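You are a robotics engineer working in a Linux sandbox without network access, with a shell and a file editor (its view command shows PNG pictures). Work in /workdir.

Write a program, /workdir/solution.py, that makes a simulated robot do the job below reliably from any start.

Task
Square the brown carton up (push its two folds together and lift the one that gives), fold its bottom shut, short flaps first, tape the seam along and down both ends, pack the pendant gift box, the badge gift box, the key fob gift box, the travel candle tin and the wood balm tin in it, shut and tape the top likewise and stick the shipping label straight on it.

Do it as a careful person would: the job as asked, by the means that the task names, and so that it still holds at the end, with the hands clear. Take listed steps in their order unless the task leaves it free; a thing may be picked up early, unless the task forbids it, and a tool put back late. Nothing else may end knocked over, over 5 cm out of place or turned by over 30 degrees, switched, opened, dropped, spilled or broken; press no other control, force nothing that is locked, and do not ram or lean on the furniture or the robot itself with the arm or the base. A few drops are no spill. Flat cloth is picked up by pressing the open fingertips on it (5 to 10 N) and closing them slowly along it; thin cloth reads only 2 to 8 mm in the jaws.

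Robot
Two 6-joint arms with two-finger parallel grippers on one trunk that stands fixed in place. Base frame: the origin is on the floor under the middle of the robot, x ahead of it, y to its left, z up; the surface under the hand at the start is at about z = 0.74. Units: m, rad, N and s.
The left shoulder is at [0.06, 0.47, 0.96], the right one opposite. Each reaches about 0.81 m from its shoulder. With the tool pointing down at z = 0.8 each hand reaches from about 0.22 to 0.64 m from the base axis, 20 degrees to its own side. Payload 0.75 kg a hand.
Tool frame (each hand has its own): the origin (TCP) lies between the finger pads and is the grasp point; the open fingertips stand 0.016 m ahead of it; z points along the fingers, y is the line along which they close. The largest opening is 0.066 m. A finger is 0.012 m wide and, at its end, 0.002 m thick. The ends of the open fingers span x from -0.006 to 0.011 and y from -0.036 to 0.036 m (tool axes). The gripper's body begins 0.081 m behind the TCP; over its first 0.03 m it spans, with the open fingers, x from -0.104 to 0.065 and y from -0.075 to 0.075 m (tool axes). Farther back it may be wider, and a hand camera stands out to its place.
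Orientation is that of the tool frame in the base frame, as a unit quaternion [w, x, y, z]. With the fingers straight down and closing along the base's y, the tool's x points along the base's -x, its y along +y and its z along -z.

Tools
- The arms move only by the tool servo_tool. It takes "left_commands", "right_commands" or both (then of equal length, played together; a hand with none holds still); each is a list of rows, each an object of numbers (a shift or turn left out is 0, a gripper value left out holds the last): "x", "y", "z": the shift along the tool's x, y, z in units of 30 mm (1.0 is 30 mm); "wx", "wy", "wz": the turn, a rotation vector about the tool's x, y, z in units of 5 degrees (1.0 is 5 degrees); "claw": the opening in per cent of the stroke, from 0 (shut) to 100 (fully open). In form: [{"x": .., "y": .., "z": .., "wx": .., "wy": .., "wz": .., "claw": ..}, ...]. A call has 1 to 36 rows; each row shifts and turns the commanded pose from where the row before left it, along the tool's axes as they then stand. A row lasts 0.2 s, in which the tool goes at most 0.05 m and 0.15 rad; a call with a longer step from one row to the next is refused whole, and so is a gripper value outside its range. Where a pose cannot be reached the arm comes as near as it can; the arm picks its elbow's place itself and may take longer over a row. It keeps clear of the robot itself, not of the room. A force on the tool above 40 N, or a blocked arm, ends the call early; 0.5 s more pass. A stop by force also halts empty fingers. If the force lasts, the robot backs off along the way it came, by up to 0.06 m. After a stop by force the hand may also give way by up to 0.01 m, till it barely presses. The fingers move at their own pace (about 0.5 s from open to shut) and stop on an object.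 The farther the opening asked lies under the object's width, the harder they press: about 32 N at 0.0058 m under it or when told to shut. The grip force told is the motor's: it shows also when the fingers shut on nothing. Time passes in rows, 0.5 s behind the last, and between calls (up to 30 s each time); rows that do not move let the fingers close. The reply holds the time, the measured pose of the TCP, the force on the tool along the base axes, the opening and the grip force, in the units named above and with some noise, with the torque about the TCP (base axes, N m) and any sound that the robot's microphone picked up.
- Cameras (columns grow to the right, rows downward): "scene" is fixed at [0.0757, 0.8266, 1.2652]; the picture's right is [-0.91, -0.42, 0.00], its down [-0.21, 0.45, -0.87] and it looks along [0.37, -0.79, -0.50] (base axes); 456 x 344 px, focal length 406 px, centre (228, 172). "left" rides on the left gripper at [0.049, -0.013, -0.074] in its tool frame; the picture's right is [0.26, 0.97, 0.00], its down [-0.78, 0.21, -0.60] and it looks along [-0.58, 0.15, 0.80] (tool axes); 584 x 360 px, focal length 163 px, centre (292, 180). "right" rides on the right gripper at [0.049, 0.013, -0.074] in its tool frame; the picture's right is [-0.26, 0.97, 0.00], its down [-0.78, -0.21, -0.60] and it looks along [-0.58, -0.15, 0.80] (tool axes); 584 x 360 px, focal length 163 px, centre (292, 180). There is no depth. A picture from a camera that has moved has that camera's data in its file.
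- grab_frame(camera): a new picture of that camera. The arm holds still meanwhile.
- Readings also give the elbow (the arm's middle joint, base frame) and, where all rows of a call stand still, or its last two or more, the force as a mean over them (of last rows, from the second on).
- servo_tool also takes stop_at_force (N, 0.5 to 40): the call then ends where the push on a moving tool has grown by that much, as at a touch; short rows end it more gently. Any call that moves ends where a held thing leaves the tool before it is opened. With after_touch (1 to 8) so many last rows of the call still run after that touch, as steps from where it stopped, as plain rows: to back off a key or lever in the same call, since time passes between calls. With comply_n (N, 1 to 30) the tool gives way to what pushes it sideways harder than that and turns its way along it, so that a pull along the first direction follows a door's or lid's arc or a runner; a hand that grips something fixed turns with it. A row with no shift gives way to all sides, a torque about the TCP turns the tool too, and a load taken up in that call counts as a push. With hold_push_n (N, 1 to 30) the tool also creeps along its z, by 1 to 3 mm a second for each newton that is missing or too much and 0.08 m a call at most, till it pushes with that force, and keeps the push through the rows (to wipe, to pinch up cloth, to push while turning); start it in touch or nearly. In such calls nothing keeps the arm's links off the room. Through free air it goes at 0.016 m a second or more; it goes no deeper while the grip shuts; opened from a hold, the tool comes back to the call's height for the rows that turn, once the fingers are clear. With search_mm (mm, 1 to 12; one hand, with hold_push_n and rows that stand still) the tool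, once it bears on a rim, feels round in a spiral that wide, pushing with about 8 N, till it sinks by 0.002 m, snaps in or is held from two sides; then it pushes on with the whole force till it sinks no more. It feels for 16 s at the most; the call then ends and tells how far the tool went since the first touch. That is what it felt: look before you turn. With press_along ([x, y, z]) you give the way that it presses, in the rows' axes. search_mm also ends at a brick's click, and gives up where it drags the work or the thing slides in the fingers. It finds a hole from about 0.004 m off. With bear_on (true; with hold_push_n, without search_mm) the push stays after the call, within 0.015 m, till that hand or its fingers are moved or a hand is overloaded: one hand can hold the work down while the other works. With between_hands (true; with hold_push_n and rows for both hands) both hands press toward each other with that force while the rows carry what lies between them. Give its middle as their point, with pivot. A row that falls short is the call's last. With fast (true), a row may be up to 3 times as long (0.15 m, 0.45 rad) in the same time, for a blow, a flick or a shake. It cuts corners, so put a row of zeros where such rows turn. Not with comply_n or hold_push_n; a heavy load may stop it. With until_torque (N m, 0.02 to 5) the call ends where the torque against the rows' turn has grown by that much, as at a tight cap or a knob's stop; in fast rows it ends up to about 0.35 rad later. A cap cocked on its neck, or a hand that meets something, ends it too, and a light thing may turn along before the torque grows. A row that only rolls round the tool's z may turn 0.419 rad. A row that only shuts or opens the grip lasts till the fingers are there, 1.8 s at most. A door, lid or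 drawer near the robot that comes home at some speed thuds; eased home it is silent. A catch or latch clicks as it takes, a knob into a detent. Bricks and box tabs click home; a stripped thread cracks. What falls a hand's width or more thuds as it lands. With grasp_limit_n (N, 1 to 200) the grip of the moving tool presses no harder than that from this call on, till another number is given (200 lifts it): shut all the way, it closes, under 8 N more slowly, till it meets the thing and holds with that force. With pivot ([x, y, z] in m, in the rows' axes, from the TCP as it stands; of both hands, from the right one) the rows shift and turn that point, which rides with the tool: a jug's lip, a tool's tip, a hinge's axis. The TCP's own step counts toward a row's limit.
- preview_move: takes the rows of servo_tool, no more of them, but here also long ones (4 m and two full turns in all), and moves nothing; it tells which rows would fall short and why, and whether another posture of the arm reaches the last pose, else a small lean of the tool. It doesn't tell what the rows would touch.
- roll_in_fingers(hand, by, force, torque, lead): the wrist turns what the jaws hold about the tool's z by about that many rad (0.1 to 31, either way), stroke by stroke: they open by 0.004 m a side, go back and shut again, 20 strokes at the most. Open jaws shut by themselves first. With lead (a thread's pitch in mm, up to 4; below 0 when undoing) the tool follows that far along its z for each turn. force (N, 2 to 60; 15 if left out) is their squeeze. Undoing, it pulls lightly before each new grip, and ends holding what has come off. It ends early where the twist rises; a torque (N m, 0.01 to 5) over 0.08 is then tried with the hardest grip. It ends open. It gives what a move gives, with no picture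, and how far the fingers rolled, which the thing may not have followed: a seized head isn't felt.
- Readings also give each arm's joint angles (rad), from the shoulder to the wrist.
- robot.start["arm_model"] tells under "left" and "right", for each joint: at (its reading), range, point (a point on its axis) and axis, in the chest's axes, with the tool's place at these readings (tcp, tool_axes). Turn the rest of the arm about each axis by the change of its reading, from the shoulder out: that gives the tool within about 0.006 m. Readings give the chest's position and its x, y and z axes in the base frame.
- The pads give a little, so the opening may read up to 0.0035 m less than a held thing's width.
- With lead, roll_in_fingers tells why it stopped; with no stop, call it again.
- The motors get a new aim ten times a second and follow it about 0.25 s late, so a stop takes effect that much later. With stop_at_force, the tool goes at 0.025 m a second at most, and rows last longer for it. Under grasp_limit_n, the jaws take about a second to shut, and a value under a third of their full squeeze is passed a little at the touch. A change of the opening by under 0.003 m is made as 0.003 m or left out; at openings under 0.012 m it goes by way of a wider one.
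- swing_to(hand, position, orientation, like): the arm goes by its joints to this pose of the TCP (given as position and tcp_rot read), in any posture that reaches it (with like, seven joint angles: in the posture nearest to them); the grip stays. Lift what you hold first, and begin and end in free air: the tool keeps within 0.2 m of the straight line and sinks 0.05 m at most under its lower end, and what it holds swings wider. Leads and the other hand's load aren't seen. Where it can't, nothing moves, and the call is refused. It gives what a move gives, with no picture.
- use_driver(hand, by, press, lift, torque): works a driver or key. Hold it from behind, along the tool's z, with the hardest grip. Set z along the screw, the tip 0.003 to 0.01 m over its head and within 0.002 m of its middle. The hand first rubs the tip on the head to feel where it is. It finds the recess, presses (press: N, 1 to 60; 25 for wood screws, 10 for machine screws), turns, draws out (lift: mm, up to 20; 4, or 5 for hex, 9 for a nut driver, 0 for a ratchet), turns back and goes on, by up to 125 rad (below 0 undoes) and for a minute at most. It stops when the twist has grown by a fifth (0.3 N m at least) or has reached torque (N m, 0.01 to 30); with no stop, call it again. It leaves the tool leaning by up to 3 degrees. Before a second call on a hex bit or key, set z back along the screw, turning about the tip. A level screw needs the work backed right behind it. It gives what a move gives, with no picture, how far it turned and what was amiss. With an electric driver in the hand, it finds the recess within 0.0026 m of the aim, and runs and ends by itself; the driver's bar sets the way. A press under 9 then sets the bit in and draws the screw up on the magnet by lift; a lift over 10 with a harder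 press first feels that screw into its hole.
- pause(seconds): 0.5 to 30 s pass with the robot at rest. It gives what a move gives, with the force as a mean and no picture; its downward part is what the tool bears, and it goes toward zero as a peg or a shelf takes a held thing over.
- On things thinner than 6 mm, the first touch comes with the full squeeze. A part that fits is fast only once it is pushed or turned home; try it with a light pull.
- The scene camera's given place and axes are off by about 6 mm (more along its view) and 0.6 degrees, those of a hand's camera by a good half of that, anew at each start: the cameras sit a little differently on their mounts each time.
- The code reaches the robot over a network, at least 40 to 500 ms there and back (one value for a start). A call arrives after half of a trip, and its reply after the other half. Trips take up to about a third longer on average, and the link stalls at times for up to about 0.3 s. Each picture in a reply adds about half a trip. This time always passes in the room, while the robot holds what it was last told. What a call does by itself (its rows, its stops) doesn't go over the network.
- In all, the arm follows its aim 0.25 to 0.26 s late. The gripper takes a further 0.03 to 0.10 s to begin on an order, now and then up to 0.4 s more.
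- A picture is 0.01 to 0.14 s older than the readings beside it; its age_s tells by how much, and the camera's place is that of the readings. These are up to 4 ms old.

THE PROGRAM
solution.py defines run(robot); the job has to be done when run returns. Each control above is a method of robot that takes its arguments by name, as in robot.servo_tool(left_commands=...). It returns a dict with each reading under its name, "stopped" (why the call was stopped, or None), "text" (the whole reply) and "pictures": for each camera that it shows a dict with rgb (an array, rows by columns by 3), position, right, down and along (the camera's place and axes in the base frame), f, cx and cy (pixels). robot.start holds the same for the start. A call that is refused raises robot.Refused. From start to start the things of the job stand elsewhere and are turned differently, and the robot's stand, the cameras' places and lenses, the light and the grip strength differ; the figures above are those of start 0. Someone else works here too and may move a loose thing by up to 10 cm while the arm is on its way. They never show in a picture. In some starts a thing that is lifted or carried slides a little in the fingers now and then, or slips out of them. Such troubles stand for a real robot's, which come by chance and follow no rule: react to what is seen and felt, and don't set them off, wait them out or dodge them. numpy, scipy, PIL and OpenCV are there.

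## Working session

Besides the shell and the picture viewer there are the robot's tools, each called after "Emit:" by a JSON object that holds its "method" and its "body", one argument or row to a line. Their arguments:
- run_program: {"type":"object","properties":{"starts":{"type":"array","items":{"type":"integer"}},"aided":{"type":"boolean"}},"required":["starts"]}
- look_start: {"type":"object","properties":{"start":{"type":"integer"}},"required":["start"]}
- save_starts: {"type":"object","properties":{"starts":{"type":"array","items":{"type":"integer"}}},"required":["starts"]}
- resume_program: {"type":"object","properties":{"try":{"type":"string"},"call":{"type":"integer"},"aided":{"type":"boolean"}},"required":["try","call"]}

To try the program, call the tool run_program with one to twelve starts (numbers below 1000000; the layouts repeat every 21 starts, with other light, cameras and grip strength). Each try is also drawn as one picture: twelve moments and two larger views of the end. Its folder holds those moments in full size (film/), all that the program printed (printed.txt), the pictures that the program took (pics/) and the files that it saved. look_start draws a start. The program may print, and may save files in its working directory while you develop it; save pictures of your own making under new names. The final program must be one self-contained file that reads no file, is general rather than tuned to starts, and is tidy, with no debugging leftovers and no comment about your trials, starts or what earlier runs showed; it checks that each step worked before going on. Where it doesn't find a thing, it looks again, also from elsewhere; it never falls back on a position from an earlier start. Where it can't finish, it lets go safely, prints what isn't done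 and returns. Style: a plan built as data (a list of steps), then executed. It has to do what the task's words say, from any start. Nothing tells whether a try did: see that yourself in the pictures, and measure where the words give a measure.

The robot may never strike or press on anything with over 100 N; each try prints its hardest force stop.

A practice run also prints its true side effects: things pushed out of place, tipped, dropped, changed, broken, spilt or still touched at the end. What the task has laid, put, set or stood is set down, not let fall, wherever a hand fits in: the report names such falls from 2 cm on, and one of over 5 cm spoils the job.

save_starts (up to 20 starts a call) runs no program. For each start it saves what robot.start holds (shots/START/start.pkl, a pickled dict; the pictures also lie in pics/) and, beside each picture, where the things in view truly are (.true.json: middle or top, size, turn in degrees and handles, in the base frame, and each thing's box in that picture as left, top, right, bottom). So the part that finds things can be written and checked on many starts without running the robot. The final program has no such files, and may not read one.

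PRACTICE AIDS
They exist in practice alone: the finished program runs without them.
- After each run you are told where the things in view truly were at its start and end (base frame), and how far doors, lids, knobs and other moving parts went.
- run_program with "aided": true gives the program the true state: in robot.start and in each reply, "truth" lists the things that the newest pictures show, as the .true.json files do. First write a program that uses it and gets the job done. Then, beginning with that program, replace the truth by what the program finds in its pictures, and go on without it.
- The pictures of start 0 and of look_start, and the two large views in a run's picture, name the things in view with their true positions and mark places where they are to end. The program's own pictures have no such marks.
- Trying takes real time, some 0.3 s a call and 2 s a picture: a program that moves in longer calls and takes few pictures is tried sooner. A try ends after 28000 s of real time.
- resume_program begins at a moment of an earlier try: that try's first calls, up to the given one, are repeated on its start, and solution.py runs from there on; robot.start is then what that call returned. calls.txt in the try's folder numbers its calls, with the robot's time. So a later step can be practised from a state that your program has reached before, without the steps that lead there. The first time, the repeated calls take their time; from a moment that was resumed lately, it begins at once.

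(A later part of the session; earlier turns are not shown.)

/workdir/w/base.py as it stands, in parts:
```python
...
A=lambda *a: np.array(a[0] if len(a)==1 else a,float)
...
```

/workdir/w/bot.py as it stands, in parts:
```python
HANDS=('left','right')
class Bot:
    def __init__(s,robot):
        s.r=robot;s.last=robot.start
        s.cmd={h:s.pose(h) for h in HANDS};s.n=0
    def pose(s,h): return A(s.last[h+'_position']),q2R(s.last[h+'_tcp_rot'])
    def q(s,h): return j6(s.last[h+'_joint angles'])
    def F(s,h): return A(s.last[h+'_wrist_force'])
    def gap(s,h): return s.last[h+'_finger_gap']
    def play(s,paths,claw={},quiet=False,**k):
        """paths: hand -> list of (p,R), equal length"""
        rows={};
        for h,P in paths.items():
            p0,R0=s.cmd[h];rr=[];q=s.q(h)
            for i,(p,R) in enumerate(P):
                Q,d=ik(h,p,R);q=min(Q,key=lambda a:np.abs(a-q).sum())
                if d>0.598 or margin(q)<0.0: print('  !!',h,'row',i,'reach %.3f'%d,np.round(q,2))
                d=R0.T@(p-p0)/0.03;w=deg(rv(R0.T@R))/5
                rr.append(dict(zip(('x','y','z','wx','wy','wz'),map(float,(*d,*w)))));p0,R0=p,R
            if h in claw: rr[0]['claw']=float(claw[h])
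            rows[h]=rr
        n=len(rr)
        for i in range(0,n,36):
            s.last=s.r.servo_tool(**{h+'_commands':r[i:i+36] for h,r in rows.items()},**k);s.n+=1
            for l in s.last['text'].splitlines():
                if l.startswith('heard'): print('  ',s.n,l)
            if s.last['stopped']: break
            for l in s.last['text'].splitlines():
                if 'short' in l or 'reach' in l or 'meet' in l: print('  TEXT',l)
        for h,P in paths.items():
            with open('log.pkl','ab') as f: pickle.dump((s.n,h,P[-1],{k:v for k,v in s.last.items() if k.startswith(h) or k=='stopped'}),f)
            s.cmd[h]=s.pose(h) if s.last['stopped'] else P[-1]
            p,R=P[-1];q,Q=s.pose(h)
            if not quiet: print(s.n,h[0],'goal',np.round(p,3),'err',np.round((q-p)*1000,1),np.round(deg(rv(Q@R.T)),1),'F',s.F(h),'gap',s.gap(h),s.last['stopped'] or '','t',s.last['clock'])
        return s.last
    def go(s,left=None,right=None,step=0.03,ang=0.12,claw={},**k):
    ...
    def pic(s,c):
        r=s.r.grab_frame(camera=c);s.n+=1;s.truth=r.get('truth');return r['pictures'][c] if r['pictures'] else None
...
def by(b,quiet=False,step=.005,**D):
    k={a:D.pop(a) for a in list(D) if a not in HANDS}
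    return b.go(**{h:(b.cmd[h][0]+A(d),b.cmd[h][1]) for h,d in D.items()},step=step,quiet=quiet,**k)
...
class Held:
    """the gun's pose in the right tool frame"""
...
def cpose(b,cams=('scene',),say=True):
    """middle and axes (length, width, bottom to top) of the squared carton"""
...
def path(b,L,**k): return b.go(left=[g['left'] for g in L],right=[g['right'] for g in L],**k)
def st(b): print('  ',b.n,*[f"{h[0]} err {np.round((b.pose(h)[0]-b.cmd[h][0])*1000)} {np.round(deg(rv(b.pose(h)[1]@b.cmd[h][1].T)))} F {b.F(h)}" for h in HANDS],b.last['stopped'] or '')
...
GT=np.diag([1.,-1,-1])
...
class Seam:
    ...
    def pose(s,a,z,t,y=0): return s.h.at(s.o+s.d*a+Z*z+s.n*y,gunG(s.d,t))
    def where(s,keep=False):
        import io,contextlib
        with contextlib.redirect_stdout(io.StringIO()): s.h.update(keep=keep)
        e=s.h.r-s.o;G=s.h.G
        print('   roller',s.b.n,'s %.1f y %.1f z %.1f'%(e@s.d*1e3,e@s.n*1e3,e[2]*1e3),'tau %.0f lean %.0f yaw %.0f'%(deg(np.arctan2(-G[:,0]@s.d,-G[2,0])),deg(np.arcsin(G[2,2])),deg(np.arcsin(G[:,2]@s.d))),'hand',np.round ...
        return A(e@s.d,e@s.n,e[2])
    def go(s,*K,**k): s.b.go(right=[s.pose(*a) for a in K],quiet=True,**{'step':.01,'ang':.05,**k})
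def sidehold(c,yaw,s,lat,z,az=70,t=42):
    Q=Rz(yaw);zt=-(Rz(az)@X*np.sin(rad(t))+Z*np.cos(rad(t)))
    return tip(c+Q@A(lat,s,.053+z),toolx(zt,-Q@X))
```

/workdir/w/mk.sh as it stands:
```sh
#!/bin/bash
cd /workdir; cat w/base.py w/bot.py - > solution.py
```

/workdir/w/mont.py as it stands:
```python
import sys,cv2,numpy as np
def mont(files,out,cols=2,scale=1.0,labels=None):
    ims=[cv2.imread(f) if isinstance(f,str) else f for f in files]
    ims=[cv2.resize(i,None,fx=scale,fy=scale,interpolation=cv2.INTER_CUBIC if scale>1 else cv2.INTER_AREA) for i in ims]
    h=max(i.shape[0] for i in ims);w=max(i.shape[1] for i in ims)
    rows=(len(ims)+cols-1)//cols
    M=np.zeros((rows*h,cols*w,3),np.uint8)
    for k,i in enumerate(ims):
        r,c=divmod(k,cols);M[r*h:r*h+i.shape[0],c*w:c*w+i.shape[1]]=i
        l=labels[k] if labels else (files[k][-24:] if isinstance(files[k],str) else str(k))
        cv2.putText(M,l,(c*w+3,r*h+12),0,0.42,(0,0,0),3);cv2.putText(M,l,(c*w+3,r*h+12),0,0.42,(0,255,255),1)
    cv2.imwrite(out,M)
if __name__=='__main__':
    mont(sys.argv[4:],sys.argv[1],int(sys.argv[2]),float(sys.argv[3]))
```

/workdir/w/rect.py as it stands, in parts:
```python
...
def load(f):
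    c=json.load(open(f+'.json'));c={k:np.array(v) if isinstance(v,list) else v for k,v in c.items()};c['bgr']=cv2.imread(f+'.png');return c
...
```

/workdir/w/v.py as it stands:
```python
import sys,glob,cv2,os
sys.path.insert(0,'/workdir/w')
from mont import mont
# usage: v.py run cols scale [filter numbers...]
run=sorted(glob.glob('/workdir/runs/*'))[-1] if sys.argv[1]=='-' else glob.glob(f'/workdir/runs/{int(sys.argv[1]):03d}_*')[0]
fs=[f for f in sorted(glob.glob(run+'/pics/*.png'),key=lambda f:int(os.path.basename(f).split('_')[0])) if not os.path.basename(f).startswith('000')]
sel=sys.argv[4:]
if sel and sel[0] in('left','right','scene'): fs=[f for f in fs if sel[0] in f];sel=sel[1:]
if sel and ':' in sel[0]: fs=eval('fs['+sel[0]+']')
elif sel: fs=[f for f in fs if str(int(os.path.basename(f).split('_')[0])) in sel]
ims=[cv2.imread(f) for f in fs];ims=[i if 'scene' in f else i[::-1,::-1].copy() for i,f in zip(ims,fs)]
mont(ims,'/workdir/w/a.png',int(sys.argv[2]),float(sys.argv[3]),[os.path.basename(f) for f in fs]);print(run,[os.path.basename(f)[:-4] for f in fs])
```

Emit:
{"method": "resume_program", "body": {
  "try": "040_start14",
  "call": 158,
  "aided": true
}}

```text
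start 14: the program ran to its end; ended at 286 s after 35 calls; force stops 0; side effects: order gun is still touched; picture: runs/043_start14/film.png
truly, at the start (base frame, m): brown carton middle [0.425, 0.105, 0.742], turned -90.0 degrees; pendant gift box middle [0.31, 0.295, 0.753], turned -86.0 degrees; brown carton inside top [0.38, 0.105, 0.818], turned -90.0 degrees; badge gift box middle [0.315, 0.39, 0.756], turned -96.0 degrees; key fob gift box middle [0.395, 0.3, 0.751], turned -93.0 degrees; travel candle tin middle [0.405, 0.4, 0.759], turned -90.0 degrees; wood balm tin middle [0.435, -0.39, 0.752], turned -90.0 degrees; shipping label middle [0.54, 0.34, 0.815], turned -90.0 degrees; brown carton back bottom flap middle [0.336, -0.045, 0.751], turned to 0.0 degrees (shut 90.0, open 0.0); brown carton right bottom flap middle [0.34, -0.08, 0.744], turned to -0.0 degrees (shut 90.0, open 0.0); brown carton front bottom flap middle [0.336, 0.105, 0.742], turned to 0.0 degrees (shut 90.0, open 0.0); brown carton back wall middle [0.425, -0.045, 0.751], turned to 178.0 degrees (shut 90.0, open 0.0); brown carton left bottom flap middle [0.34, 0.14, 0.748], turned to 0.0 degrees (shut 90.0, open 0.0); brown carton left wall middle [0.425, 0.14, 0.748], turned to 2.0 degrees (shut 90.0, open 0.0); brown carton back top flap middle [0.514, -0.045, 0.751], turned to 0.0 degrees (shut 90.0, open 0.0); label feeder middle [0.566, 0.34, 0.777], turned -90.0 degrees
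truly, at the end (base frame, m): brown carton middle [0.345, -0.113, 0.866], turned -54.0 degrees; pendant gift box middle [0.31, 0.295, 0.753], turned -86.0 degrees; brown carton inside top [0.408, -0.069, 0.911], turned -54.0 degrees; badge gift box middle [0.315, 0.39, 0.756], turned -96.0 degrees; key fob gift box middle [0.395, 0.301, 0.751], turned -92.0 degrees; travel candle tin middle [0.405, 0.4, 0.759], turned -90.0 degrees; wood balm tin middle [0.435, -0.39, 0.752], turned -90.0 degrees; shipping label middle [0.54, 0.34, 0.815], turned -90.0 degrees; red tape gun middle [0.528, -0.227, 1.09], turned -15.0 degrees; brown carton left wall middle [0.345, 0.02, 0.866], turned to 87.7 degrees (shut 90.0, open 0.0); brown carton left bottom flap middle [0.365, -0.011, 0.906], turned to 101.6 degrees (shut 90.0, open 0.0); brown carton left top flap middle [0.345, 0.02, 0.782], turned to -0.0 degrees (shut 90.0, open 0.0); brown carton front bottom flap middle [0.377, -0.091, 0.917], turned to 90.6 degrees (shut 90.0, open 0.0); brown carton back bottom flap middle [0.443, -0.051, 0.917], turned to 90.6 degrees (shut 90.0, open 0.0); brown carton back wall middle [0.474, -0.029, 0.866], turned to 92.3 degrees (shut 90.0, open 0.0); brown carton front top flap middle [0.346, -0.113, 0.778], turned to 0.9 degrees (shut 90.0, open 0.0)
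truly, parts that move: brown carton back bottom flap turns from 90 (shut) to 0 (open) degrees: 0 at the start, 0 to 90.6 on the way, 90.6 at the end; brown carton right bottom flap turns from 90 (shut) to 0 (open) degrees: -0 at the start, -0 to 101.7 on the way, 101.7 at the end; brown carton front bottom flap turns from 90 (shut) to 0 (open) degrees: 0 at the start, 0 to 90.8 on the way, 90.6 at the end; brown carton back wall turns from 90 (shut) to 0 (open) degrees: 178 at the start, 92.3 to 178 on the way, 92.3 at the end; brown carton left bottom flap turns from 90 (shut) to 0 (open) degrees: 0 at the start, 0 to 107.5 on the way, 101.6 at the end; brown carton left wall turns from 90 (shut) to 0 (open) degrees: 2 at the start, 2 to 87.7 on the way, 87.7 at the end; brown carton back top flap turns from 90 (shut) to 0 (open) degrees: 0 at the start, 0 to 0.2 on the way, 0.2 at the end; brown carton left top flap turns from 90 (shut) to 0 (open) degrees: -0 at the start, -0 to -0 on the way, -0 at the end
   G 1 roller [0.356 0.007 0.93 ] u [ 0.34 -0.49 -0.8 ] w [-0.83 -0.56 -0.  ] in hand [183. -10.  -2.] gap 0.0242 F [ 0.3 -7.6  4. ] [-0.62, -0.35, 0.21] 
   >> 3 c [ 0.409 -0.071  0.866] l [-0.57  0.82 -0.  ] h [-0. -0. -1.] wall 87.7 bb 90.6 lb 104.9 fb 90.7 rb 101.7
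   roller 5 s 100.9 y -0.1 z 7.6 tau 51 lean 0 yaw -0 hand [181. -18.  -2.] F [-7.1  4.4  2.8]  
   roller 7 s 117.5 y 0.0 z 8.8 tau 50 lean -1 yaw 0 hand [183.  -2.   2.] F [-6.5  4.8 -2. ]  
   roller 9 s 188.9 y 5.2 z -7.8 tau 36 lean 1 yaw 1 hand [183.  31.   2.] F [-9.2  6.9 -5.7]  
   roller 11 s 166.9 y 4.9 z -32.0 tau 44 lean 1 yaw 1 hand [183.  29.   1.] F [-1.2 -0.5 -2.1]  
   roller 13 s 146.5 y 7.4 z -51.2 tau 46 lean 3 yaw 0 hand [182.  31.   2.] F [ 9.7 -7.2 -7.1]  
   roller 15 s 134.5 y 6.1 z -52.7 tau 45 lean 3 yaw -1 hand [182.  31.   3.] F [ 9.8 -7.6 -7. ]  
   roller 17 s 134.1 y 9.7 z -57.0 tau 43 lean 2 yaw -0 hand [181.  36.   3.] F [11.4 -6.9 -6.4]  
   roller 19 s 136.4 y 12.8 z -62.0 tau 38 lean 2 yaw 0 hand [179.  50.   1.] F [11.6 -7.5 -5.4]  
   roller 21 s 135.0 y 10.6 z -62.1 tau 38 lean 1 yaw 1 hand [178.  50.  -0.] F [ 3.4 -1.5 -0.4]  
   roller 24 s 141.1 y 11.7 z -73.5 tau 38 lean 1 yaw 1 hand [178.  50.  -2.] F [ 4.7 -0.7  1. ]  
   roller 26 s 190.3 y 8.7 z -59.3 tau 39 lean 1 yaw 3 hand [178.  50.  -0.] F [-8.8  6.1 -4.1]  
   roller 28 s 162.7 y 8.2 z 42.5 tau 37 lean 4 yaw -0 hand [181.  46.  -2.] F [ 1.7 -2.  -7.7]  
   roller 30 s -148.0 y -8.0 z 27.7 tau 4 lean -2 yaw -6 hand [187.  53.  15.] F [ 0.6  3.2 -6.4]
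```

```bash
cd /workdir; python3 w/v.py - 1 1.4 left -1:
```

```text
/workdir/runs/043_start14 ['239_left']
```

View /workdir/w/a.png

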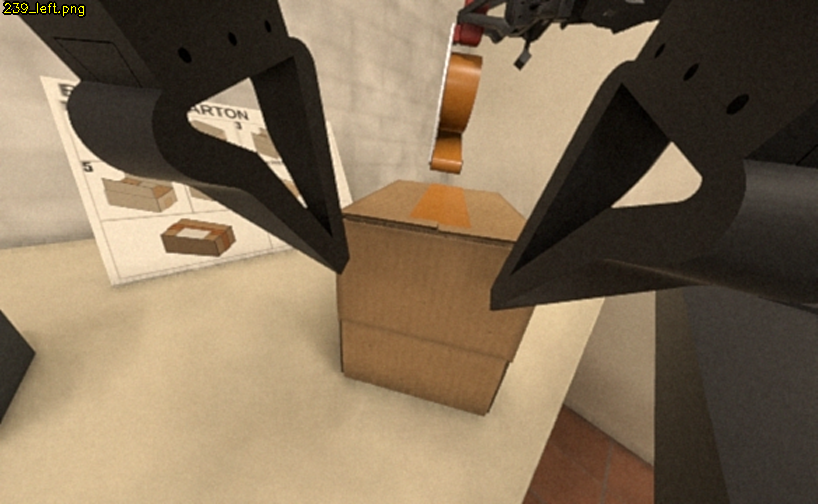

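```bash
cd /workdir; python3 - <<'E'
s=open('w/bot.py').read()
s=s.replace("            for l in s.last['text'].splitlines():\n                if l.startswith('heard'): print('  ',s.n,l)\n","")
s=s.replace("class Bot:\n    def __init__(s,robot):\n        s.r=robot;","""class Ear:
    def __init__(s,r): s.r=r;s.Refused=r.Refused;s.n=0
    def __getattr__(s,k):
        def f(**a):
            o=getattr(s.r,k)(**a);s.n+=1
            for l in o['text'].splitlines():
                if l.startswith('heard'): print('  ',s.n,k[:4],l)
            return o
        return f
class Bot:
    def __init__(s,robot):
        s.r=Ear(robot);""")
s=s.replace("    def where(s,keep=False):","    def where(s,keep=False,say=True):").replace("        print('   roller',s.b.n,","        s.tau=deg(np.arctan2(-G[:,0]@s.d,-G[2,0]))\n        if say: print('   roller',s.b.n,")
s+='''    def servo(s,a,z,t,n=3):
        """bring the true roller there, in free air"""
        s.go((a,z,t),step=.02,ang=.1);s.where(say=False);s.off=np.zeros(3)
        for i in range(n):
            s.go((a+s.off[0],z+s.off[2],t,s.off[1]));e=s.where(True,False)-A(a,0,z)
            if abs(e).max()<.004: break
            if i<n-1: s.off-=e*.8
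        s.where(True)
    def on(s,a,z,t): s.go((a+s.off[0],z+s.off[2],t,s.off[1]));return s.where(True)
'''
open('w/bot.py','w').write(s)
E
w/mk.sh <<'E'
def run(robot):
    b=Bot(robot);h=Held(b,GT)
    c,M=cpose(b,('scene','left'))
    S=Seam(b,h,c,M)
    S.go((.09,.0,30));S.where(True)
    S.go((.08,.06,30));S.where()
    S.go((-.17,.07,0),step=.02,ang=.1);S.where()
    for t in(-20,-45,-65):
        print(t)
        S.servo(-.14,-.035,t)
        S.on(-.11,-.035,t);S.on(-.095,-.035,t);S.on(-.095,-.01,t);S.on(-.095,.005,t);S.on(-.16,-.0,t)
    S.go((-.17,.07,0),step=.02,ang=.1);S.go((.0,.07,30),step=.02,ang=.1);b.pic('scene')
E
```

```text
(no output)
```

Emit:
{"method": "resume_program", "body": {
  "try": "040_start14",
  "call": 158,
  "aided": true
}}

```text
start 14: the program crashed; ended at 251 s after 9 calls; force stops 0; side effects: order carton back bottom is still touched; order gun is still touched; picture: runs/044_start14/film.png
truly, at the start (base frame, m): brown carton middle [0.425, 0.105, 0.742], turned -90.0 degrees; pendant gift box middle [0.31, 0.295, 0.753], turned -86.0 degrees; brown carton inside top [0.38, 0.105, 0.818], turned -90.0 degrees; badge gift box middle [0.315, 0.39, 0.756], turned -96.0 degrees; key fob gift box middle [0.395, 0.3, 0.751], turned -93.0 degrees; travel candle tin middle [0.405, 0.4, 0.759], turned -90.0 degrees; wood balm tin middle [0.435, -0.39, 0.752], turned -90.0 degrees; shipping label middle [0.54, 0.34, 0.815], turned -90.0 degrees; brown carton back bottom flap middle [0.336, -0.045, 0.751], turned to 0.0 degrees (shut 90.0, open 0.0); brown carton right bottom flap middle [0.34, -0.08, 0.744], turned to -0.0 degrees (shut 90.0, open 0.0); brown carton front bottom flap middle [0.336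, 0.105, 0.742], turned to 0.0 degrees (shut 90.0, open 0.0); brown carton back wall middle [0.425, -0.045, 0.751], turned to 178.0 degrees (shut 90.0, open 0.0); brown carton left bottom flap middle [0.34, 0.14, 0.748], turned to 0.0 degrees (shut 90.0, open 0.0); brown carton left wall middle [0.425, 0.14, 0.748], turned to 2.0 degrees (shut 90.0, open 0.0); brown carton back top flap middle [0.514, -0.045, 0.751], turned to 0.0 degrees (shut 90.0, open 0.0); label feeder middle [0.566, 0.34, 0.777], turned -90.0 degrees
truly, at the end (base frame, m): brown carton middle [0.345, -0.113, 0.866], turned -55.0 degrees; pendant gift box middle [0.31, 0.295, 0.753], turned -86.0 degrees; brown carton inside top [0.408, -0.069, 0.911], turned -55.0 degrees; badge gift box middle [0.315, 0.39, 0.756], turned -96.0 degrees; key fob gift box middle [0.395, 0.301, 0.751], turned -92.0 degrees; travel candle tin middle [0.405, 0.4, 0.759], turned -90.0 degrees; wood balm tin middle [0.435, -0.39, 0.752], turned -90.0 degrees; shipping label middle [0.54, 0.34, 0.815], turned -90.0 degrees; brown carton back bottom flap middle [0.443, -0.052, 0.917], turned to 90.6 degrees (shut 90.0, open 0.0); brown carton back wall middle [0.474, -0.029, 0.866], turned to 92.3 degrees (shut 90.0, open 0.0); red tape gun middle [0.532, -0.249, 1.074], turned 165.0 degrees; brown carton left bottom flap middle [0.365, -0.011, 0.904], turned to 103.7 degrees (shut 90.0, open 0.0); brown carton front bottom flap middle [0.376, -0.091, 0.917], turned to 90.7 degrees (shut 90.0, open 0.0); brown carton left wall middle [0.345, 0.02, 0.866], turned to 87.7 degrees (shut 90.0, open 0.0); brown carton left top flap middle [0.345, 0.02, 0.782], turned to -0.0 degrees (shut 90.0, open 0.0); brown carton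 front top flap middle [0.346, -0.113, 0.778], turned to 0.9 degrees (shut 90.0, open 0.0)
truly, parts that move: brown carton back bottom flap turns from 90 (shut) to 0 (open) degrees: 0 at the start, 0 to 90.6 on the way, 90.6 at the end; brown carton right bottom flap turns from 90 (shut) to 0 (open) degrees: -0 at the start, -0 to 101.7 on the way, 101.7 at the end; brown carton front bottom flap turns from 90 (shut) to 0 (open) degrees: 0 at the start, 0 to 90.7 on the way, 90.7 at the end; brown carton back wall turns from 90 (shut) to 0 (open) degrees: 178 at the start, 92.3 to 178 on the way, 92.3 at the end; brown carton left bottom flap turns from 90 (shut) to 0 (open) degrees: 0 at the start, 0 to 105 on the way, 103.7 at the end; brown carton left wall turns from 90 (shut) to 0 (open) degrees: 2 at the start, 2 to 87.7 on the way, 87.7 at the end; brown carton back top flap turns from 90 (shut) to 0 (open) degrees: 0 at the start, 0 to 0 on the way, 0 at the end; brown carton left top flap turns from 90 (shut) to 0 (open) degrees: -0 at the start, -0 to -0 on the way, -0 at the end
   G 1 roller [0.356 0.007 0.93 ] u [ 0.34 -0.49 -0.8 ] w [-0.83 -0.56 -0.  ] in hand [183. -10.  -2.] gap 0.0242 F [ 0.3 -7.6  4. ] [-0.62, -0.35, 0.21] 
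   >> 3 c [ 0.409 -0.071  0.866] l [-0.57  0.82 -0.  ] h [-0. -0. -1.] wall 87.7 bb 90.6 lb 104.9 fb 90.7 rb 101.7
   roller 5 s 96.1 y 0.9 z 10.8 tau 32 lean -0 yaw -2 hand [182. -14.  -5.] F [ 5.7 -4.1 10.6]  
   roller 7 s 133.2 y -1.8 z 12.4 tau 15 lean 0 yaw 2 hand [183.  28.   5.] F [ 1.2 -0.4 -8.3]  
   8 serv heard: snap
   roller 9 s -147.9 y 3.8 z 23.0 tau -4 lean 3 yaw 2 hand [191.  34.  10.] F [ 1.6  6.3 -4.3]  
-20
Traceback (most recent call last):
  File "solution.py", line 433, in run
    S.servo(-.14,-.035,t)
    ^^^^^^^
AttributeError: 'Seam' object has no attribute 'servo'
```

```bash
cd /workdir; python3 - <<'E'
s=open('w/bot.py').read()
i=s.index("def sidehold");j=s.index("    def servo(s,a")
s=s[:i]+s[j:]+s[i:j]
open('w/bot.py','w').write(s)
E
sed -n '/^def run/,$p' solution.py > w/r.py; sed -i 's/S.go((.08,.06,30))/S.go((.08,.09,30))/; s/(-.17,.07,0),step=.02,ang=.1);S.where/(-.17,.1,0),step=.02,ang=.1);S.where/' w/r.py; w/mk.sh < w/r.py
```

```text
(no output)
```

Emit:
{"method": "resume_program", "body": {
  "try": "040_start14",
  "call": 158,
  "aided": true
}}

```text
start 14: the program ran to its end; ended at 325 s after 69 calls; force stops 0; side effects: order carton back bottom is still touched; order gun is still touched; picture: runs/045_start14/film.png
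truly, at the start (base frame, m): brown carton middle [0.425, 0.105, 0.742], turned -90.0 degrees; pendant gift box middle [0.31, 0.295, 0.753], turned -86.0 degrees; brown carton inside top [0.38, 0.105, 0.818], turned -90.0 degrees; badge gift box middle [0.315, 0.39, 0.756], turned -96.0 degrees; key fob gift box middle [0.395, 0.3, 0.751], turned -93.0 degrees; travel candle tin middle [0.405, 0.4, 0.759], turned -90.0 degrees; wood balm tin middle [0.435, -0.39, 0.752], turned -90.0 degrees; shipping label middle [0.54, 0.34, 0.815], turned -90.0 degrees; brown carton back bottom flap middle [0.336, -0.045, 0.751], turned to 0.0 degrees (shut 90.0, open 0.0); brown carton right bottom flap middle [0.34, -0.08, 0.744], turned to -0.0 degrees (shut 90.0, open 0.0); brown carton front bottom flap middle [0.336, 0.105, 0.742], turned to 0.0 degrees (shut 90.0, open 0.0); brown carton back wall middle [0.425, -0.045, 0.751], turned to 178.0 degrees (shut 90.0, open 0.0); brown carton left bottom flap middle [0.34, 0.14, 0.748], turned to 0.0 degrees (shut 90.0, open 0.0); brown carton left wall middle [0.425, 0.14, 0.748], turned to 2.0 degrees (shut 90.0, open 0.0); brown carton back top flap middle [0.514, -0.045, 0.751], turned to 0.0 degrees (shut 90.0, open 0.0); label feeder middle [0.566, 0.34, 0.777], turned -90.0 degrees
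truly, at the end (base frame, m): brown carton middle [0.34, -0.106, 0.866], turned -57.0 degrees; pendant gift box middle [0.31, 0.295, 0.753], turned -86.0 degrees; brown carton inside top [0.404, -0.064, 0.911], turned -57.0 degrees; badge gift box middle [0.315, 0.39, 0.756], turned -96.0 degrees; key fob gift box middle [0.395, 0.301, 0.751], turned -92.0 degrees; travel candle tin middle [0.405, 0.4, 0.759], turned -90.0 degrees; wood balm tin middle [0.435, -0.39, 0.752], turned -90.0 degrees; shipping label middle [0.54, 0.34, 0.815], turned -90.0 degrees; brown carton back bottom flap middle [0.44, -0.048, 0.917], turned to 90.6 degrees (shut 90.0, open 0.0); brown carton back wall middle [0.472, -0.028, 0.866], turned to 92.4 degrees (shut 90.0, open 0.0); red tape gun middle [0.397, -0.046, 1.121], turned -31.0 degrees; brown carton left bottom flap middle [0.364, -0.005, 0.906], turned to 101.5 degrees (shut 90.0, open 0.0); brown carton front bottom flap middle [0.372, -0.086, 0.917], turned to 90.5 degrees (shut 90.0, open 0.0); brown carton left wall middle [0.345, 0.027, 0.866], turned to 87.6 degrees (shut 90.0, open 0.0); brown carton left top flap middle [0.345, 0.027, 0.782], turned to -0.0 degrees (shut 90.0, open 0.0); brown carton front top flap middle [0.34, -0.106, 0.778], turned to 0.8 degrees (shut 90.0, open 0.0)
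truly, parts that move: brown carton back bottom flap turns from 90 (shut) to 0 (open) degrees: 0 at the start, 0 to 90.6 on the way, 90.6 at the end; brown carton right bottom flap turns from 90 (shut) to 0 (open) degrees: -0 at the start, -0 to 101.7 on the way, 101.7 at the end; brown carton front bottom flap turns from 90 (shut) to 0 (open) degrees: 0 at the start, 0 to 90.7 on the way, 90.5 at the end; brown carton back wall turns from 90 (shut) to 0 (open) degrees: 178 at the start, 92.3 to 178 on the way, 92.4 at the end; brown carton left bottom flap turns from 90 (shut) to 0 (open) degrees: 0 at the start, 0 to 105 on the way, 101.5 at the end; brown carton left wall turns from 90 (shut) to 0 (open) degrees: 2 at the start, 2 to 87.7 on the way, 87.6 at the end; brown carton back top flap turns from 90 (shut) to 0 (open) degrees: 0 at the start, 0 to 0 on the way, 0 at the end; brown carton left top flap turns from 90 (shut) to 0 (open) degrees: -0 at the start, -0 to -0 on the way, -0 at the end
r [0.356 0.007 0.93 ] u [ 0.34 -0.49 -0.8 ] w [-0.83 -0.56 -0.  ] in hand [183. -10.  -2.] gap 0.0242 F [ 0.3 -7.6  4. ] [-0.62, -0.35, 0.21] 
   >> 3 c [ 0.409 -0.071  0.866] l [-0.57  0.82 -0.  ] h [-0. -0. -1.] wall 87.7 bb 90.6 lb 104.9 fb 90.7 rb 101.7
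   roller 5 s 96.1 y 0.9 z 10.8 tau 32 lean -0 yaw -2 hand [182. -13.  -5.] F [ 5.5 -3.9 10.6]  
   roller 7 s 131.2 y -2.9 z 41.4 tau 15 lean 0 yaw 2 hand [185.  28.   6.] F [ 1.2 -0.5 -8. ]  
   8 serv heard: snap
   roller 9 s -149.8 y 8.6 z 52.9 tau -4 lean 3 yaw -2 hand [194.  34.   4.] F [ 1.5  6.2 -4.5]  
-20
   roller 18 s -139.1 y -2.8 z -38.2 tau -25 lean 4 yaw 3 hand [196.  32.   8.] F [-0.1 -0.5 -8.9]  
   roller 20 s -120.4 y -4.2 z -31.8 tau -24 lean 3 yaw 2 hand [196.  33.   5.] F [-4.9 -7.5 -7.2]  
   roller 22 s -121.3 y 2.9 z -35.3 tau -21 lean 2 yaw -2 hand [197.  27.  -2.] F [-7.3 -7.7 -7.5]  
   roller 24 s -121.0 y -5.2 z -21.5 tau -20 lean 3 yaw 4 hand [197.  26.  11.] F [-2.5 -1.2 -9.2]  
   roller 26 s -120.2 y -0.2 z -5.5 tau -20 lean 3 yaw 1 hand [197.  26.   6.] F [-3.5 -0.8 -9.8]  
   roller 28 s -166.7 y -11.4 z 2.3 tau -23 lean -0 yaw 3 hand [198.  28.  14.] F [ 3.5  5.7 -3.6]  
-45
   roller 37 s -139.1 y -0.1 z -40.9 tau -49 lean 4 yaw -0 hand [203.  25.  14.] F [-0.5  0.1 -9.7]  
   roller 39 s -124.6 y -5.9 z -34.9 tau -48 lean 3 yaw 2 hand [202.  27.  16.] F [-6.6 -6.4 -9.6]  
   40 serv heard: rip
   roller 41 s -124.2 y -3.9 z -40.6 tau -45 lean 3 yaw 2 hand [203.  20.  13.] F [-8.3 -7.1 -7.7]  
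   roller 43 s -122.5 y -1.0 z -31.0 tau -42 lean 3 yaw 1 hand [205.  13.  16.] F [-3.5 -0.3 -9.8]  
   roller 45 s -123.1 y -1.8 z -16.0 tau -42 lean 3 yaw 1 hand [204.  13.  16.] F [ -3.5  -0.8 -10.4]  
   roller 47 s -170.8 y -2.7 z -9.1 tau -44 lean 2 yaw 0 hand [206.  10.  15.] F [ 4.1  5.3 -2.2]  
-65
   roller 56 s -138.0 y 1.9 z -39.7 tau -69 lean 3 yaw -1 hand [206.   7.  15.] F [ 0.6 -0.3 -9.9]  
   roller 58 s -127.6 y 0.8 z -34.1 tau -68 lean 2 yaw 0 hand [207.   9.  12.] F [ -7.2  -4.6 -10.8]  
   roller 60 s -125.8 y -2.2 z -36.3 tau -67 lean 2 yaw 2 hand [208.   6.  13.] F [-10.4  -3.9  -9.3]  
   61 serv heard: rip
   roller 62 s -124.3 y 0.1 z -17.6 tau -66 lean 2 yaw 1 hand [206.   6.  12.] F [ -7.2  -3.2 -11.6]  
   63 serv heard: rip
   roller 64 s -122.8 y 7.0 z -4.2 tau -66 lean 2 yaw -1 hand [207.   5.   6.] F [ -6.7  -1.8 -10. ]  
   roller 66 s -162.3 y 5.9 z 1.3 tau -67 lean 2 yaw -2 hand [209.   3.   8.] F [ 5.6  4.8 -1.5]  
   68 serv heard: snap
```

```bash
cd /workdir; w/mk.sh <<'E'
def run(robot):
    b=Bot(robot);h=Held(b,GT)
    c,M=cpose(b,('scene','left'))
    S=Seam(b,h,c,M)
    S.go((.108,-.004,34));S.where(True)
    S.go((.085,.04,45));S.where()
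    for t in(55,65,78):
        print(t)
        if t>55: S.go((.16,-.0,t),step=.02,ang=.1)
        else: S.go((.15,.04,t),step=.02,ang=.1)
        S.servo(.145,-.02,t)
        S.on(.11,-.015,t);S.on(.09,-.015,t);S.on(.075,-.015,t);S.on(.085,-.04,t);S.on(.15,-.01,t)
    b.pic('scene')
E
python3 - <<'E'
import cv2,numpy as np,json
ims=[cv2.imread(f'shots/{i}/pics/000_scene.png') for i in range(0,21)]
for i in range(21): print(i,json.load(open(f'shots/{i}/pics/000_scene.json'))['position'],end='; ')
sel=[0,1,2,3,4,5,6,7,8]
import sys;sys.path.insert(0,'w')
from mont import mont
mont([ims[i] for i in sel],'w/a.png',3,1.0,[str(i) for i in sel])
E
```

```text
0 [0.0757, 0.8266, 1.2652]; 1 [0.1249, 0.8807, 1.1159]; 2 [0.233, 1.1833, 1.3499]; 3 [-0.2872, 1.4218, 1.5275]; 4 [0.1495, 0.8788, 1.0623]; 5 [0.2172, 0.8955, 1.0607]; 6 [0.1755, 1.2055, 1.2643]; 7 [-0.0969, 1.1059, 1.31]; 8 [0.0176, 0.806, 1.1608]; 9 [-0.0498, 1.1799, 1.0966]; 10 [0.0157, 0.7889, 1.208]; 11 [0.1559, 0.8592, 1.1569]; 12 [-0.0042, 0.8048, 1.1281]; 13 [0.2375, 0.8894, 1.1117]; 14 [-0.1641, -0.639, 1.2494]; 15 [0.1801, 0.8822, 1.0908]; 16 [-0.2241, -0.5993, 1.216]; 17 [0.307, 0.8867, 1.161]; 18 [0.2022, 0.8432, 1.2392]; 19 [0.1893, 1.1832, 1.3234]; 20 [0.2209, 0.8317, 1.2772]; 
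```

Emit:
{"method": "resume_program", "body": {
  "try": "040_start14",
  "call": 158,
  "aided": true
}}

```text
start 14: the program ran to its end; ended at 319 s after 68 calls; force stops 3, the hardest at 40 N; side effects: order carton back bottom is still touched; order gun is still touched; picture: runs/046_start14/film.png
truly, at the start (base frame, m): brown carton middle [0.425, 0.105, 0.742], turned -90.0 degrees; pendant gift box middle [0.31, 0.295, 0.753], turned -86.0 degrees; brown carton inside top [0.38, 0.105, 0.818], turned -90.0 degrees; badge gift box middle [0.315, 0.39, 0.756], turned -96.0 degrees; key fob gift box middle [0.395, 0.3, 0.751], turned -93.0 degrees; travel candle tin middle [0.405, 0.4, 0.759], turned -90.0 degrees; wood balm tin middle [0.435, -0.39, 0.752], turned -90.0 degrees; shipping label middle [0.54, 0.34, 0.815], turned -90.0 degrees; brown carton back bottom flap middle [0.336, -0.045, 0.751], turned to 0.0 degrees (shut 90.0, open 0.0); brown carton right bottom flap middle [0.34, -0.08, 0.744], turned to -0.0 degrees (shut 90.0, open 0.0); brown carton front bottom flap middle [0.336, 0.105, 0.742], turned to 0.0 degrees (shut 90.0, open 0.0); brown carton back wall middle [0.425, -0.045, 0.751], turned to 178.0 degrees (shut 90.0, open 0.0); brown carton left bottom flap middle [0.34, 0.14, 0.748], turned to 0.0 degrees (shut 90.0, open 0.0); brown carton left wall middle [0.425, 0.14, 0.748], turned to 2.0 degrees (shut 90.0, open 0.0); brown carton back top flap middle [0.514, -0.045, 0.751], turned to 0.0 degrees (shut 90.0, open 0.0); label feeder middle [0.566, 0.34, 0.777], turned -90.0 degrees
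truly, at the end (base frame, m): brown carton middle [0.377, -0.147, 0.866], turned -47.0 degrees; pendant gift box middle [0.31, 0.295, 0.753], turned -86.0 degrees; brown carton inside top [0.433, -0.095, 0.911], turned -47.0 degrees; badge gift box middle [0.315, 0.39, 0.756], turned -96.0 degrees; key fob gift box middle [0.395, 0.301, 0.751], turned -92.0 degrees; travel candle tin middle [0.405, 0.4, 0.759], turned -90.0 degrees; wood balm tin middle [0.435, -0.39, 0.752], turned -90.0 degrees; shipping label middle [0.54, 0.34, 0.815], turned -90.0 degrees; brown carton back bottom flap middle [0.465, -0.072, 0.917], turned to 90.5 degrees (shut 90.0, open 0.0); brown carton left bottom flap middle [0.383, -0.043, 0.906], turned to 101.4 degrees (shut 90.0, open 0.0); red tape gun middle [0.271, 0.144, 1.068], turned -56.0 degrees; brown carton back wall middle [0.493, -0.046, 0.866], turned to 92.3 degrees (shut 90.0, open 0.0); brown carton left wall middle [0.358, -0.015, 0.866], turned to 87.7 degrees (shut 90.0, open 0.0); brown carton front bottom flap middle [0.405, -0.121, 0.917], turned to 90.5 degrees (shut 90.0, open 0.0); brown carton right bottom flap middle [0.487, -0.15, 0.906], turned to 101.6 degrees (shut 90.0, open 0.0); brown carton right wall middle [0.511, -0.178, 0.866], turned to 87.7 degrees (shut 90.0, open 0.0)
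truly, parts that move: brown carton back bottom flap turns from 90 (shut) to 0 (open) degrees: 0 at the start, 0 to 90.6 on the way, 90.5 at the end; brown carton right bottom flap turns from 90 (shut) to 0 (open) degrees: -0 at the start, -0 to 101.7 on the way, 101.6 at the end; brown carton front bottom flap turns from 90 (shut) to 0 (open) degrees: 0 at the start, 0 to 90.7 on the way, 90.5 at the end; brown carton back wall turns from 90 (shut) to 0 (open) degrees: 178 at the start, 92.3 to 178 on the way, 92.3 at the end; brown carton left bottom flap turns from 90 (shut) to 0 (open) degrees: 0 at the start, 0 to 105 on the way, 101.4 at the end; brown carton left wall turns from 90 (shut) to 0 (open) degrees: 2 at the start, 2 to 87.7 on the way, 87.7 at the end; brown carton back top flap turns from 90 (shut) to 0 (open) degrees: 0 at the start, 0 to 0 on the way, 0 at the end; brown carton left top flap turns from 90 (shut) to 0 (open) degrees: -0 at the start, -0 to -0 on the way, -0 at the end
] [-0.62, -0.35, 0.21] 
   >> 3 c [ 0.409 -0.071  0.866] l [-0.57  0.82 -0.  ] h [-0. -0. -1.] wall 87.7 bb 90.6 lb 104.9 fb 90.7 rb 101.7
   roller 5 s 96.6 y 1.1 z 9.7 tau 40 lean -0 yaw -1 hand [181. -22.  -3.] F [-2.9  3.   7.5]  
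   roller 7 s 114.5 y -1.6 z 11.6 tau 35 lean -1 yaw 1 hand [184.  11.   2.] F [-5.9  5.6 -2.2]  
55
   roller 17 s 143.2 y 0.1 z -28.5 tau 51 lean 3 yaw 0 hand [182.  22.  -0.] F [ 1.5 -0.6 -8.5]  
   roller 19 s 134.6 y 2.4 z -32.3 tau 45 lean 2 yaw 1 hand [181.  40.  -1.] F [11.2 -7.4 -6.4]  
   20 serv heard: snap
   roller 21 s 133.8 y 3.8 z -38.2 tau 40 lean 1 yaw 1 hand [178.  53.  -1.] F [12.3 -8.3 -6.3]  
   roller 23 s 135.7 y 4.7 z -47.0 tau 35 lean 1 yaw 1 hand [174.  67.  -0.] F [12.1 -6.9 -6.5]  
   roller 25 s 135.5 y 1.0 z -56.6 tau 35 lean 0 yaw 2 hand [174.  68.   1.] F [-2.3  4.5 -1.8]  
   roller 27 s 185.1 y 0.2 z -24.2 tau 37 lean 1 yaw 2 hand [175.  68.  -2.] F [-8.9  6.8 -3.8]  
65
   roller 37 s 145.2 y 0.2 z -21.9 tau 61 lean 3 yaw 1 hand [177.  64.  -3.] F [11.  -8.7 -7.2]  
   roller 39 s 129.4 y 6.6 z -22.7 tau 59 lean 3 yaw -1 hand [175.  65.  -2.] F [13.7 -7.1 -6.2]  
   40 serv heard: rip
   roller 41 s 120.7 y 9.3 z -31.9 tau 56 lean 3 yaw -1 hand [175.  73.  -1.] F [13.7 -7.1 -7.2]  
   roller 43 s 112.4 y 7.2 z -37.3 tau 53 lean 3 yaw -1 hand [174.  78.   2.] F [12.5 -6.  -6.9]  
   roller 45 s 111.7 y 5.0 z -44.8 tau 53 lean 2 yaw -1 hand [170.  79.   1.] F [-2.2  6.2 -2.8]  
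   roller 47 s 157.6 y 0.8 z -7.7 tau 56 lean 2 yaw 1 hand [171.  79.  -2.] F [-9.8  7.2 -5.2]  
78
   roller 57 s 139.2 y 7.7 z -74.3 tau 79 lean 6 yaw 1 hand [171.  78.  -5.] F [-0.7  0.5 -2.8] stopped in row 8 (right hand): the force on the tool passed its limit at 40 N (the readings are from after the stop); the commanded pose is now the measured one 
   roller 59 s 121.8 y 12.4 z -91.4 tau 82 lean 8 yaw 2 hand [172.  76.  -4.] F [-3.7  1.6  1. ] stopped in row 6 (right hand): the force on the tool passed its limit at 40 N (the readings are from after the stop); the commanded pose is now the measured one 
   roller 61 s 79.0 y -10.0 z 43.1 tau 78 lean 1 yaw 0 hand [172.  76.  -2.] F [ 9.8 -7.7 -6.7]  
   roller 63 s 64.0 y -10.6 z 44.1 tau 78 lean 1 yaw 0 hand [172.  77.  -2.] F [ 9.5 -9.1 -6.8]  
   roller 65 s 69.7 y -7.1 z 33.7 tau 77 lean 1 yaw 1 hand [172.  76.  -4.] F [-6.2  4.7 -2.8]  
   66 serv heard: snap
   roller 67 s 136.5 y -6.4 z 61.5 tau 77 lean 0 yaw 1 hand [173.  77.  -5.] F [-10.2   7.6  -4.6]
```

View /workdir/w/a.png

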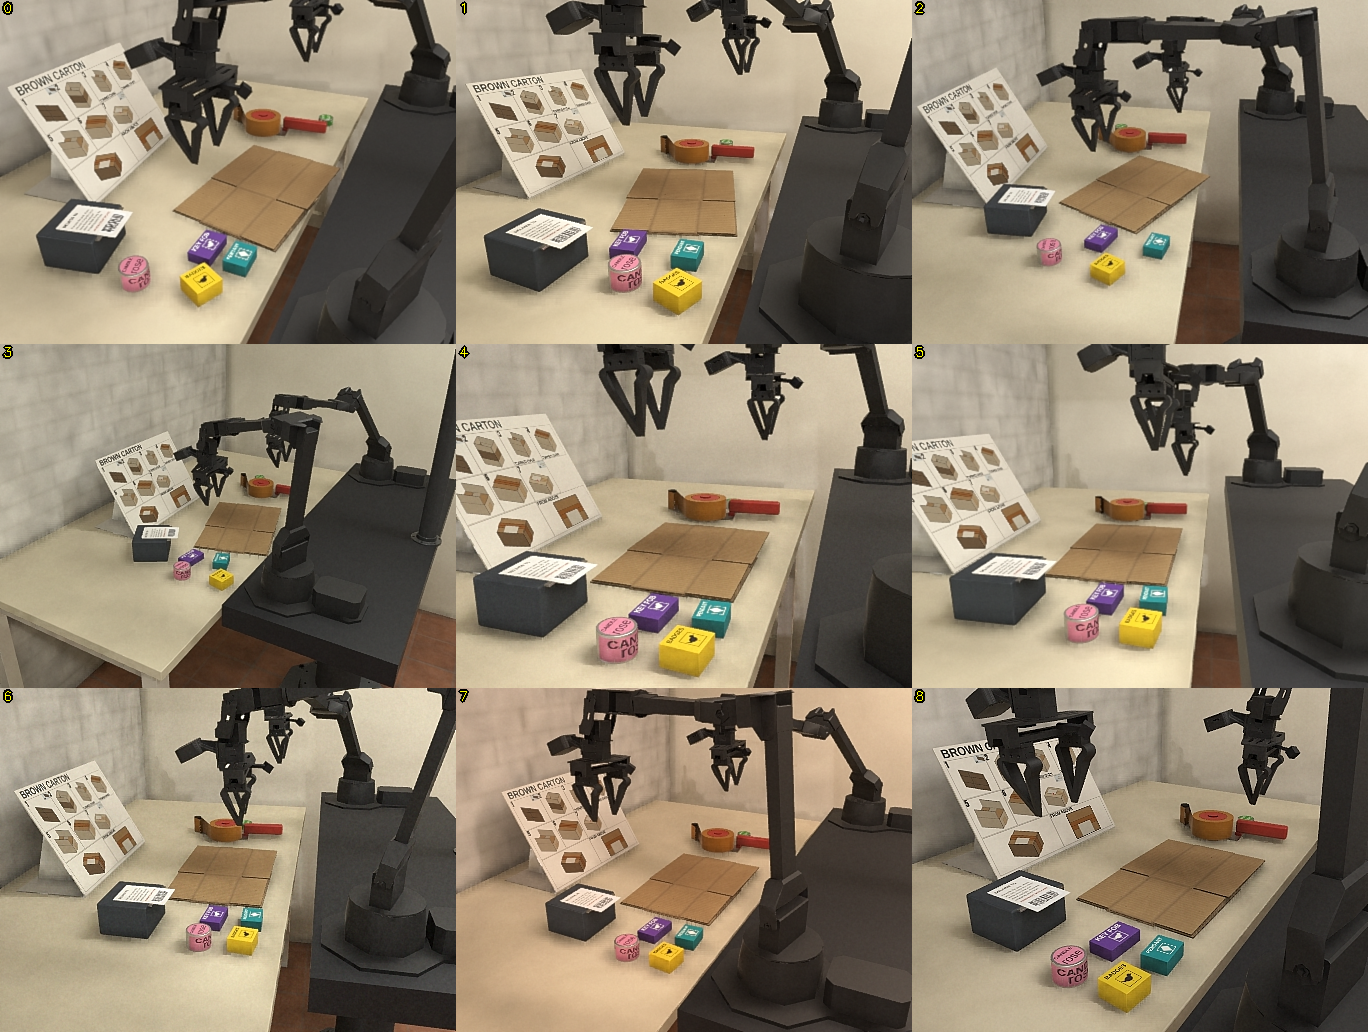

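```bash
cd /workdir; sed -n '166,169p' runs/045_start14/calls.txt | tr '\n' ';'; python3 - <<'E'
s=open('w/bot.py').read()
s+='''def brief(S,a,z,t):
    n=S.b.r.n;S.go((a+S.off[0],z+S.off[2],t,S.off[1]));e=S.where(True,False);print('[%.0f %.0f %.0f t%.0f F%.0f]'%(*e*1e3,S.tau,S.d@S.b.F('right')),end=' ')
'''
open('w/bot.py','w').write(s)
E
w/mk.sh <<'E'
def run(robot):
    b=Bot(robot);h=Held(b,GT)
    c,M=cpose(b,('scene','left'))
    S=Seam(b,h,c,M);t=-52
    by(b,left=[0,0,-.012],quiet=True);st(b)
    S.go((-.2,.03,-30),step=.02,ang=.1);S.go((-.17,-.07,t),step=.02,ang=.1)
    for a in(-.112,-.098,-.084):
        print('\nPRESS',a)
        S.go((-.16,-.09,t));S.servo(-.14,-.075,t)
        for z in np.arange(-.075,.012,.008): brief(S,a,z,t)
        S.on(-.16,0,t)
    S.go((-.17,.07,0),step=.02,ang=.1);S.go((.05,.09,30),step=.02,ang=.1);b.pic('scene')
E
```

```text
166 251.1 s servo_tool;167 251.6 s grab_frame;168 254.7 s servo_tool;169 255.1 s grab_frame;
```

Emit:
{"method": "resume_program", "body": {
  "try": "045_start14",
  "call": 166,
  "aided": true
}}

```text
start 14: the program ran to its end; ended at 366 s after 105 calls; force stops 0; side effects: order carton back bottom is still touched; order gun is still touched; picture: runs/047_start14/film.png
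truly, at the start (base frame, m): brown carton middle [0.425, 0.105, 0.742], turned -90.0 degrees; pendant gift box middle [0.31, 0.295, 0.753], turned -86.0 degrees; brown carton inside top [0.38, 0.105, 0.818], turned -90.0 degrees; badge gift box middle [0.315, 0.39, 0.756], turned -96.0 degrees; key fob gift box middle [0.395, 0.3, 0.751], turned -93.0 degrees; travel candle tin middle [0.405, 0.4, 0.759], turned -90.0 degrees; wood balm tin middle [0.435, -0.39, 0.752], turned -90.0 degrees; shipping label middle [0.54, 0.34, 0.815], turned -90.0 degrees; brown carton back bottom flap middle [0.336, -0.045, 0.751], turned to 0.0 degrees (shut 90.0, open 0.0); brown carton right bottom flap middle [0.34, -0.08, 0.744], turned to -0.0 degrees (shut 90.0, open 0.0); brown carton front bottom flap middle [0.336, 0.105, 0.742], turned to 0.0 degrees (shut 90.0, open 0.0); brown carton back wall middle [0.425, -0.045, 0.751], turned to 178.0 degrees (shut 90.0, open 0.0); brown carton left bottom flap middle [0.34, 0.14, 0.748], turned to 0.0 degrees (shut 90.0, open 0.0); brown carton left wall middle [0.425, 0.14, 0.748], turned to 2.0 degrees (shut 90.0, open 0.0); brown carton back top flap middle [0.514, -0.045, 0.751], turned to 0.0 degrees (shut 90.0, open 0.0); label feeder middle [0.566, 0.34, 0.777], turned -90.0 degrees
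truly, at the end (base frame, m): brown carton middle [0.345, -0.113, 0.866], turned -55.0 degrees; pendant gift box middle [0.31, 0.295, 0.753], turned -86.0 degrees; brown carton inside top [0.408, -0.069, 0.911], turned -55.0 degrees; badge gift box middle [0.315, 0.39, 0.756], turned -96.0 degrees; key fob gift box middle [0.395, 0.301, 0.751], turned -92.0 degrees; travel candle tin middle [0.405, 0.4, 0.759], turned -90.0 degrees; wood balm tin middle [0.435, -0.39, 0.752], turned -90.0 degrees; shipping label middle [0.54, 0.34, 0.815], turned -90.0 degrees; brown carton back bottom flap middle [0.443, -0.052, 0.917], turned to 90.6 degrees (shut 90.0, open 0.0); brown carton back wall middle [0.474, -0.03, 0.866], turned to 92.5 degrees (shut 90.0, open 0.0); red tape gun middle [0.367, -0.009, 1.159], turned -31.0 degrees; brown carton left bottom flap middle [0.365, -0.011, 0.906], turned to 101.6 degrees (shut 90.0, open 0.0); brown carton front bottom flap middle [0.376, -0.091, 0.917], turned to 90.4 degrees (shut 90.0, open 0.0); brown carton left wall middle [0.345, 0.02, 0.866], turned to 87.5 degrees (shut 90.0, open 0.0); brown carton left top flap middle [0.345, 0.02, 0.782], turned to -0.0 degrees (shut 90.0, open 0.0); brown carton front top flap middle [0.345, -0.113, 0.778], turned to 0.8 degrees (shut 90.0, open 0.0)
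truly, parts that move: brown carton back bottom flap turns from 90 (shut) to 0 (open) degrees: 0 at the start, 0 to 90.6 on the way, 90.6 at the end; brown carton right bottom flap turns from 90 (shut) to 0 (open) degrees: -0 at the start, -0 to -0 on the way, -0 at the end; brown carton front bottom flap turns from 90 (shut) to 0 (open) degrees: 0 at the start, 0 to 90.7 on the way, 90.4 at the end; brown carton back wall turns from 90 (shut) to 0 (open) degrees: 178 at the start, 92.3 to 178 on the way, 92.5 at the end; brown carton left bottom flap turns from 90 (shut) to 0 (open) degrees: 0 at the start, 0 to 105 on the way, 101.6 at the end; brown carton left wall turns from 90 (shut) to 0 (open) degrees: 2 at the start, 2 to 87.7 on the way, 87.5 at the end; brown carton back top flap turns from 90 (shut) to 0 (open) degrees: 0 at the start, 0 to 0 on the way, 0 at the end; brown carton left top flap turns from 90 (shut) to 0 (open) degrees: -0 at the start, -0 to -0 on the way, -0 at the end
   G 1 roller [ 0.487 -0.2    0.972] u [-0.09  0.03 -1.  ] w [-0.8  -0.6   0.05] in hand [194.  33.   4.] gap 0.0218 F [-5.6 -2.7 -5.3] [0.05, 0.05, -0.14] 
   >> 3 c [ 0.408 -0.071  0.866] l [-0.56  0.83  0.  ] h [-0.01  0.   -1.  ] wall 87.7 bb 90.6 lb 103.6 fb 90.7
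   4 l err [ 2. -2. 12.] [-1. -1. -0.] F [-0.2  2.1 13.4] r err [0. 1. 0.] [-0. -0.  0.] F [-3.  -2.2 -4.1] 

PRESS -0.112
   roller 14 s -139.4 y -2.9 z -77.1 tau -52 lean 1 yaw 1 hand [202.  29.   2.] F [-2.7 -6.8 -9.8]  
[-126 -2 -80 t-50 F-7] [-125 -1 -74 t-49 F-6] [-125 -1 -66 t-49 F-5] [-125 -3 -60 t-49 F-6] [-126 -2 -53 t-49 F-4] [-127 -3 -48 t-48 F-4] [-126 0 -40 t-48 F-4] [-125 1 -33 t-48 F-4] [-125 -1 -28 t-48 F-3] [-126 4 -20 t-48 F-2] [-126 4 -12 t-48 F-2]    roller 38 s -162.6 y 3.2 z 0.6 tau -49 lean -0 yaw -0 hand [203.  24.   0.] F [ 4.1  6.  -2.4]  

PRESS -0.098
   roller 46 s -138.8 y -0.8 z -75.4 tau -51 lean 1 yaw 0 hand [203.  25.   1.] F [-3.2 -6.3 -9.4]  
[-126 5 -85 t-47 F-8] [-126 0 -86 t-45 F-7] [-125 3 -77 t-45 F-5] [-126 1 -71 t-44 F-5] [-125 5 -64 t-44 F-5] [-125 0 -58 t-44 F-5] [-125 1 -52 t-44 F-3] [-124 3 -46 t-43 F-4] [-125 3 -40 t-43 F-3] [-125 3 -32 t-43 F-3] [-125 6 -26 t-43 F-4]    roller 70 s -167.5 y 3.7 z -10.9 tau -45 lean -0 yaw -0 hand [206.   6.   1.] F [ 4.7  5.  -2.4]  

PRESS -0.084
   roller 78 s -140.5 y -2.8 z -78.0 tau -51 lean 1 yaw 1 hand [206.   7.   6.] F [ -4.1  -5.9 -10.2]  
[-125 4 -99 t-43 F-9] [-124 4 -96 t-41 F-7] [-123 3 -92 t-40 F-6] [-124 3 -85 t-40 F-7] [-124 1 -78 t-40 F-6] [-125 6 -71 t-40 F-6] [-124 7 -64 t-40 F-6] [-124 6 -59 t-39 F-5] [-124 6 -53 t-39 F-4] [-124 6 -46 t-39 F-5]    99 serv heard: rip
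[-123 7 -38 t-39 F-4]    roller 102 s -173.1 y 6.1 z -20.1 tau -43 lean -0 yaw -1 hand [206. -25.   2.] F [ 3.8  5.  -2.8]  
   103 serv heard: snap
```

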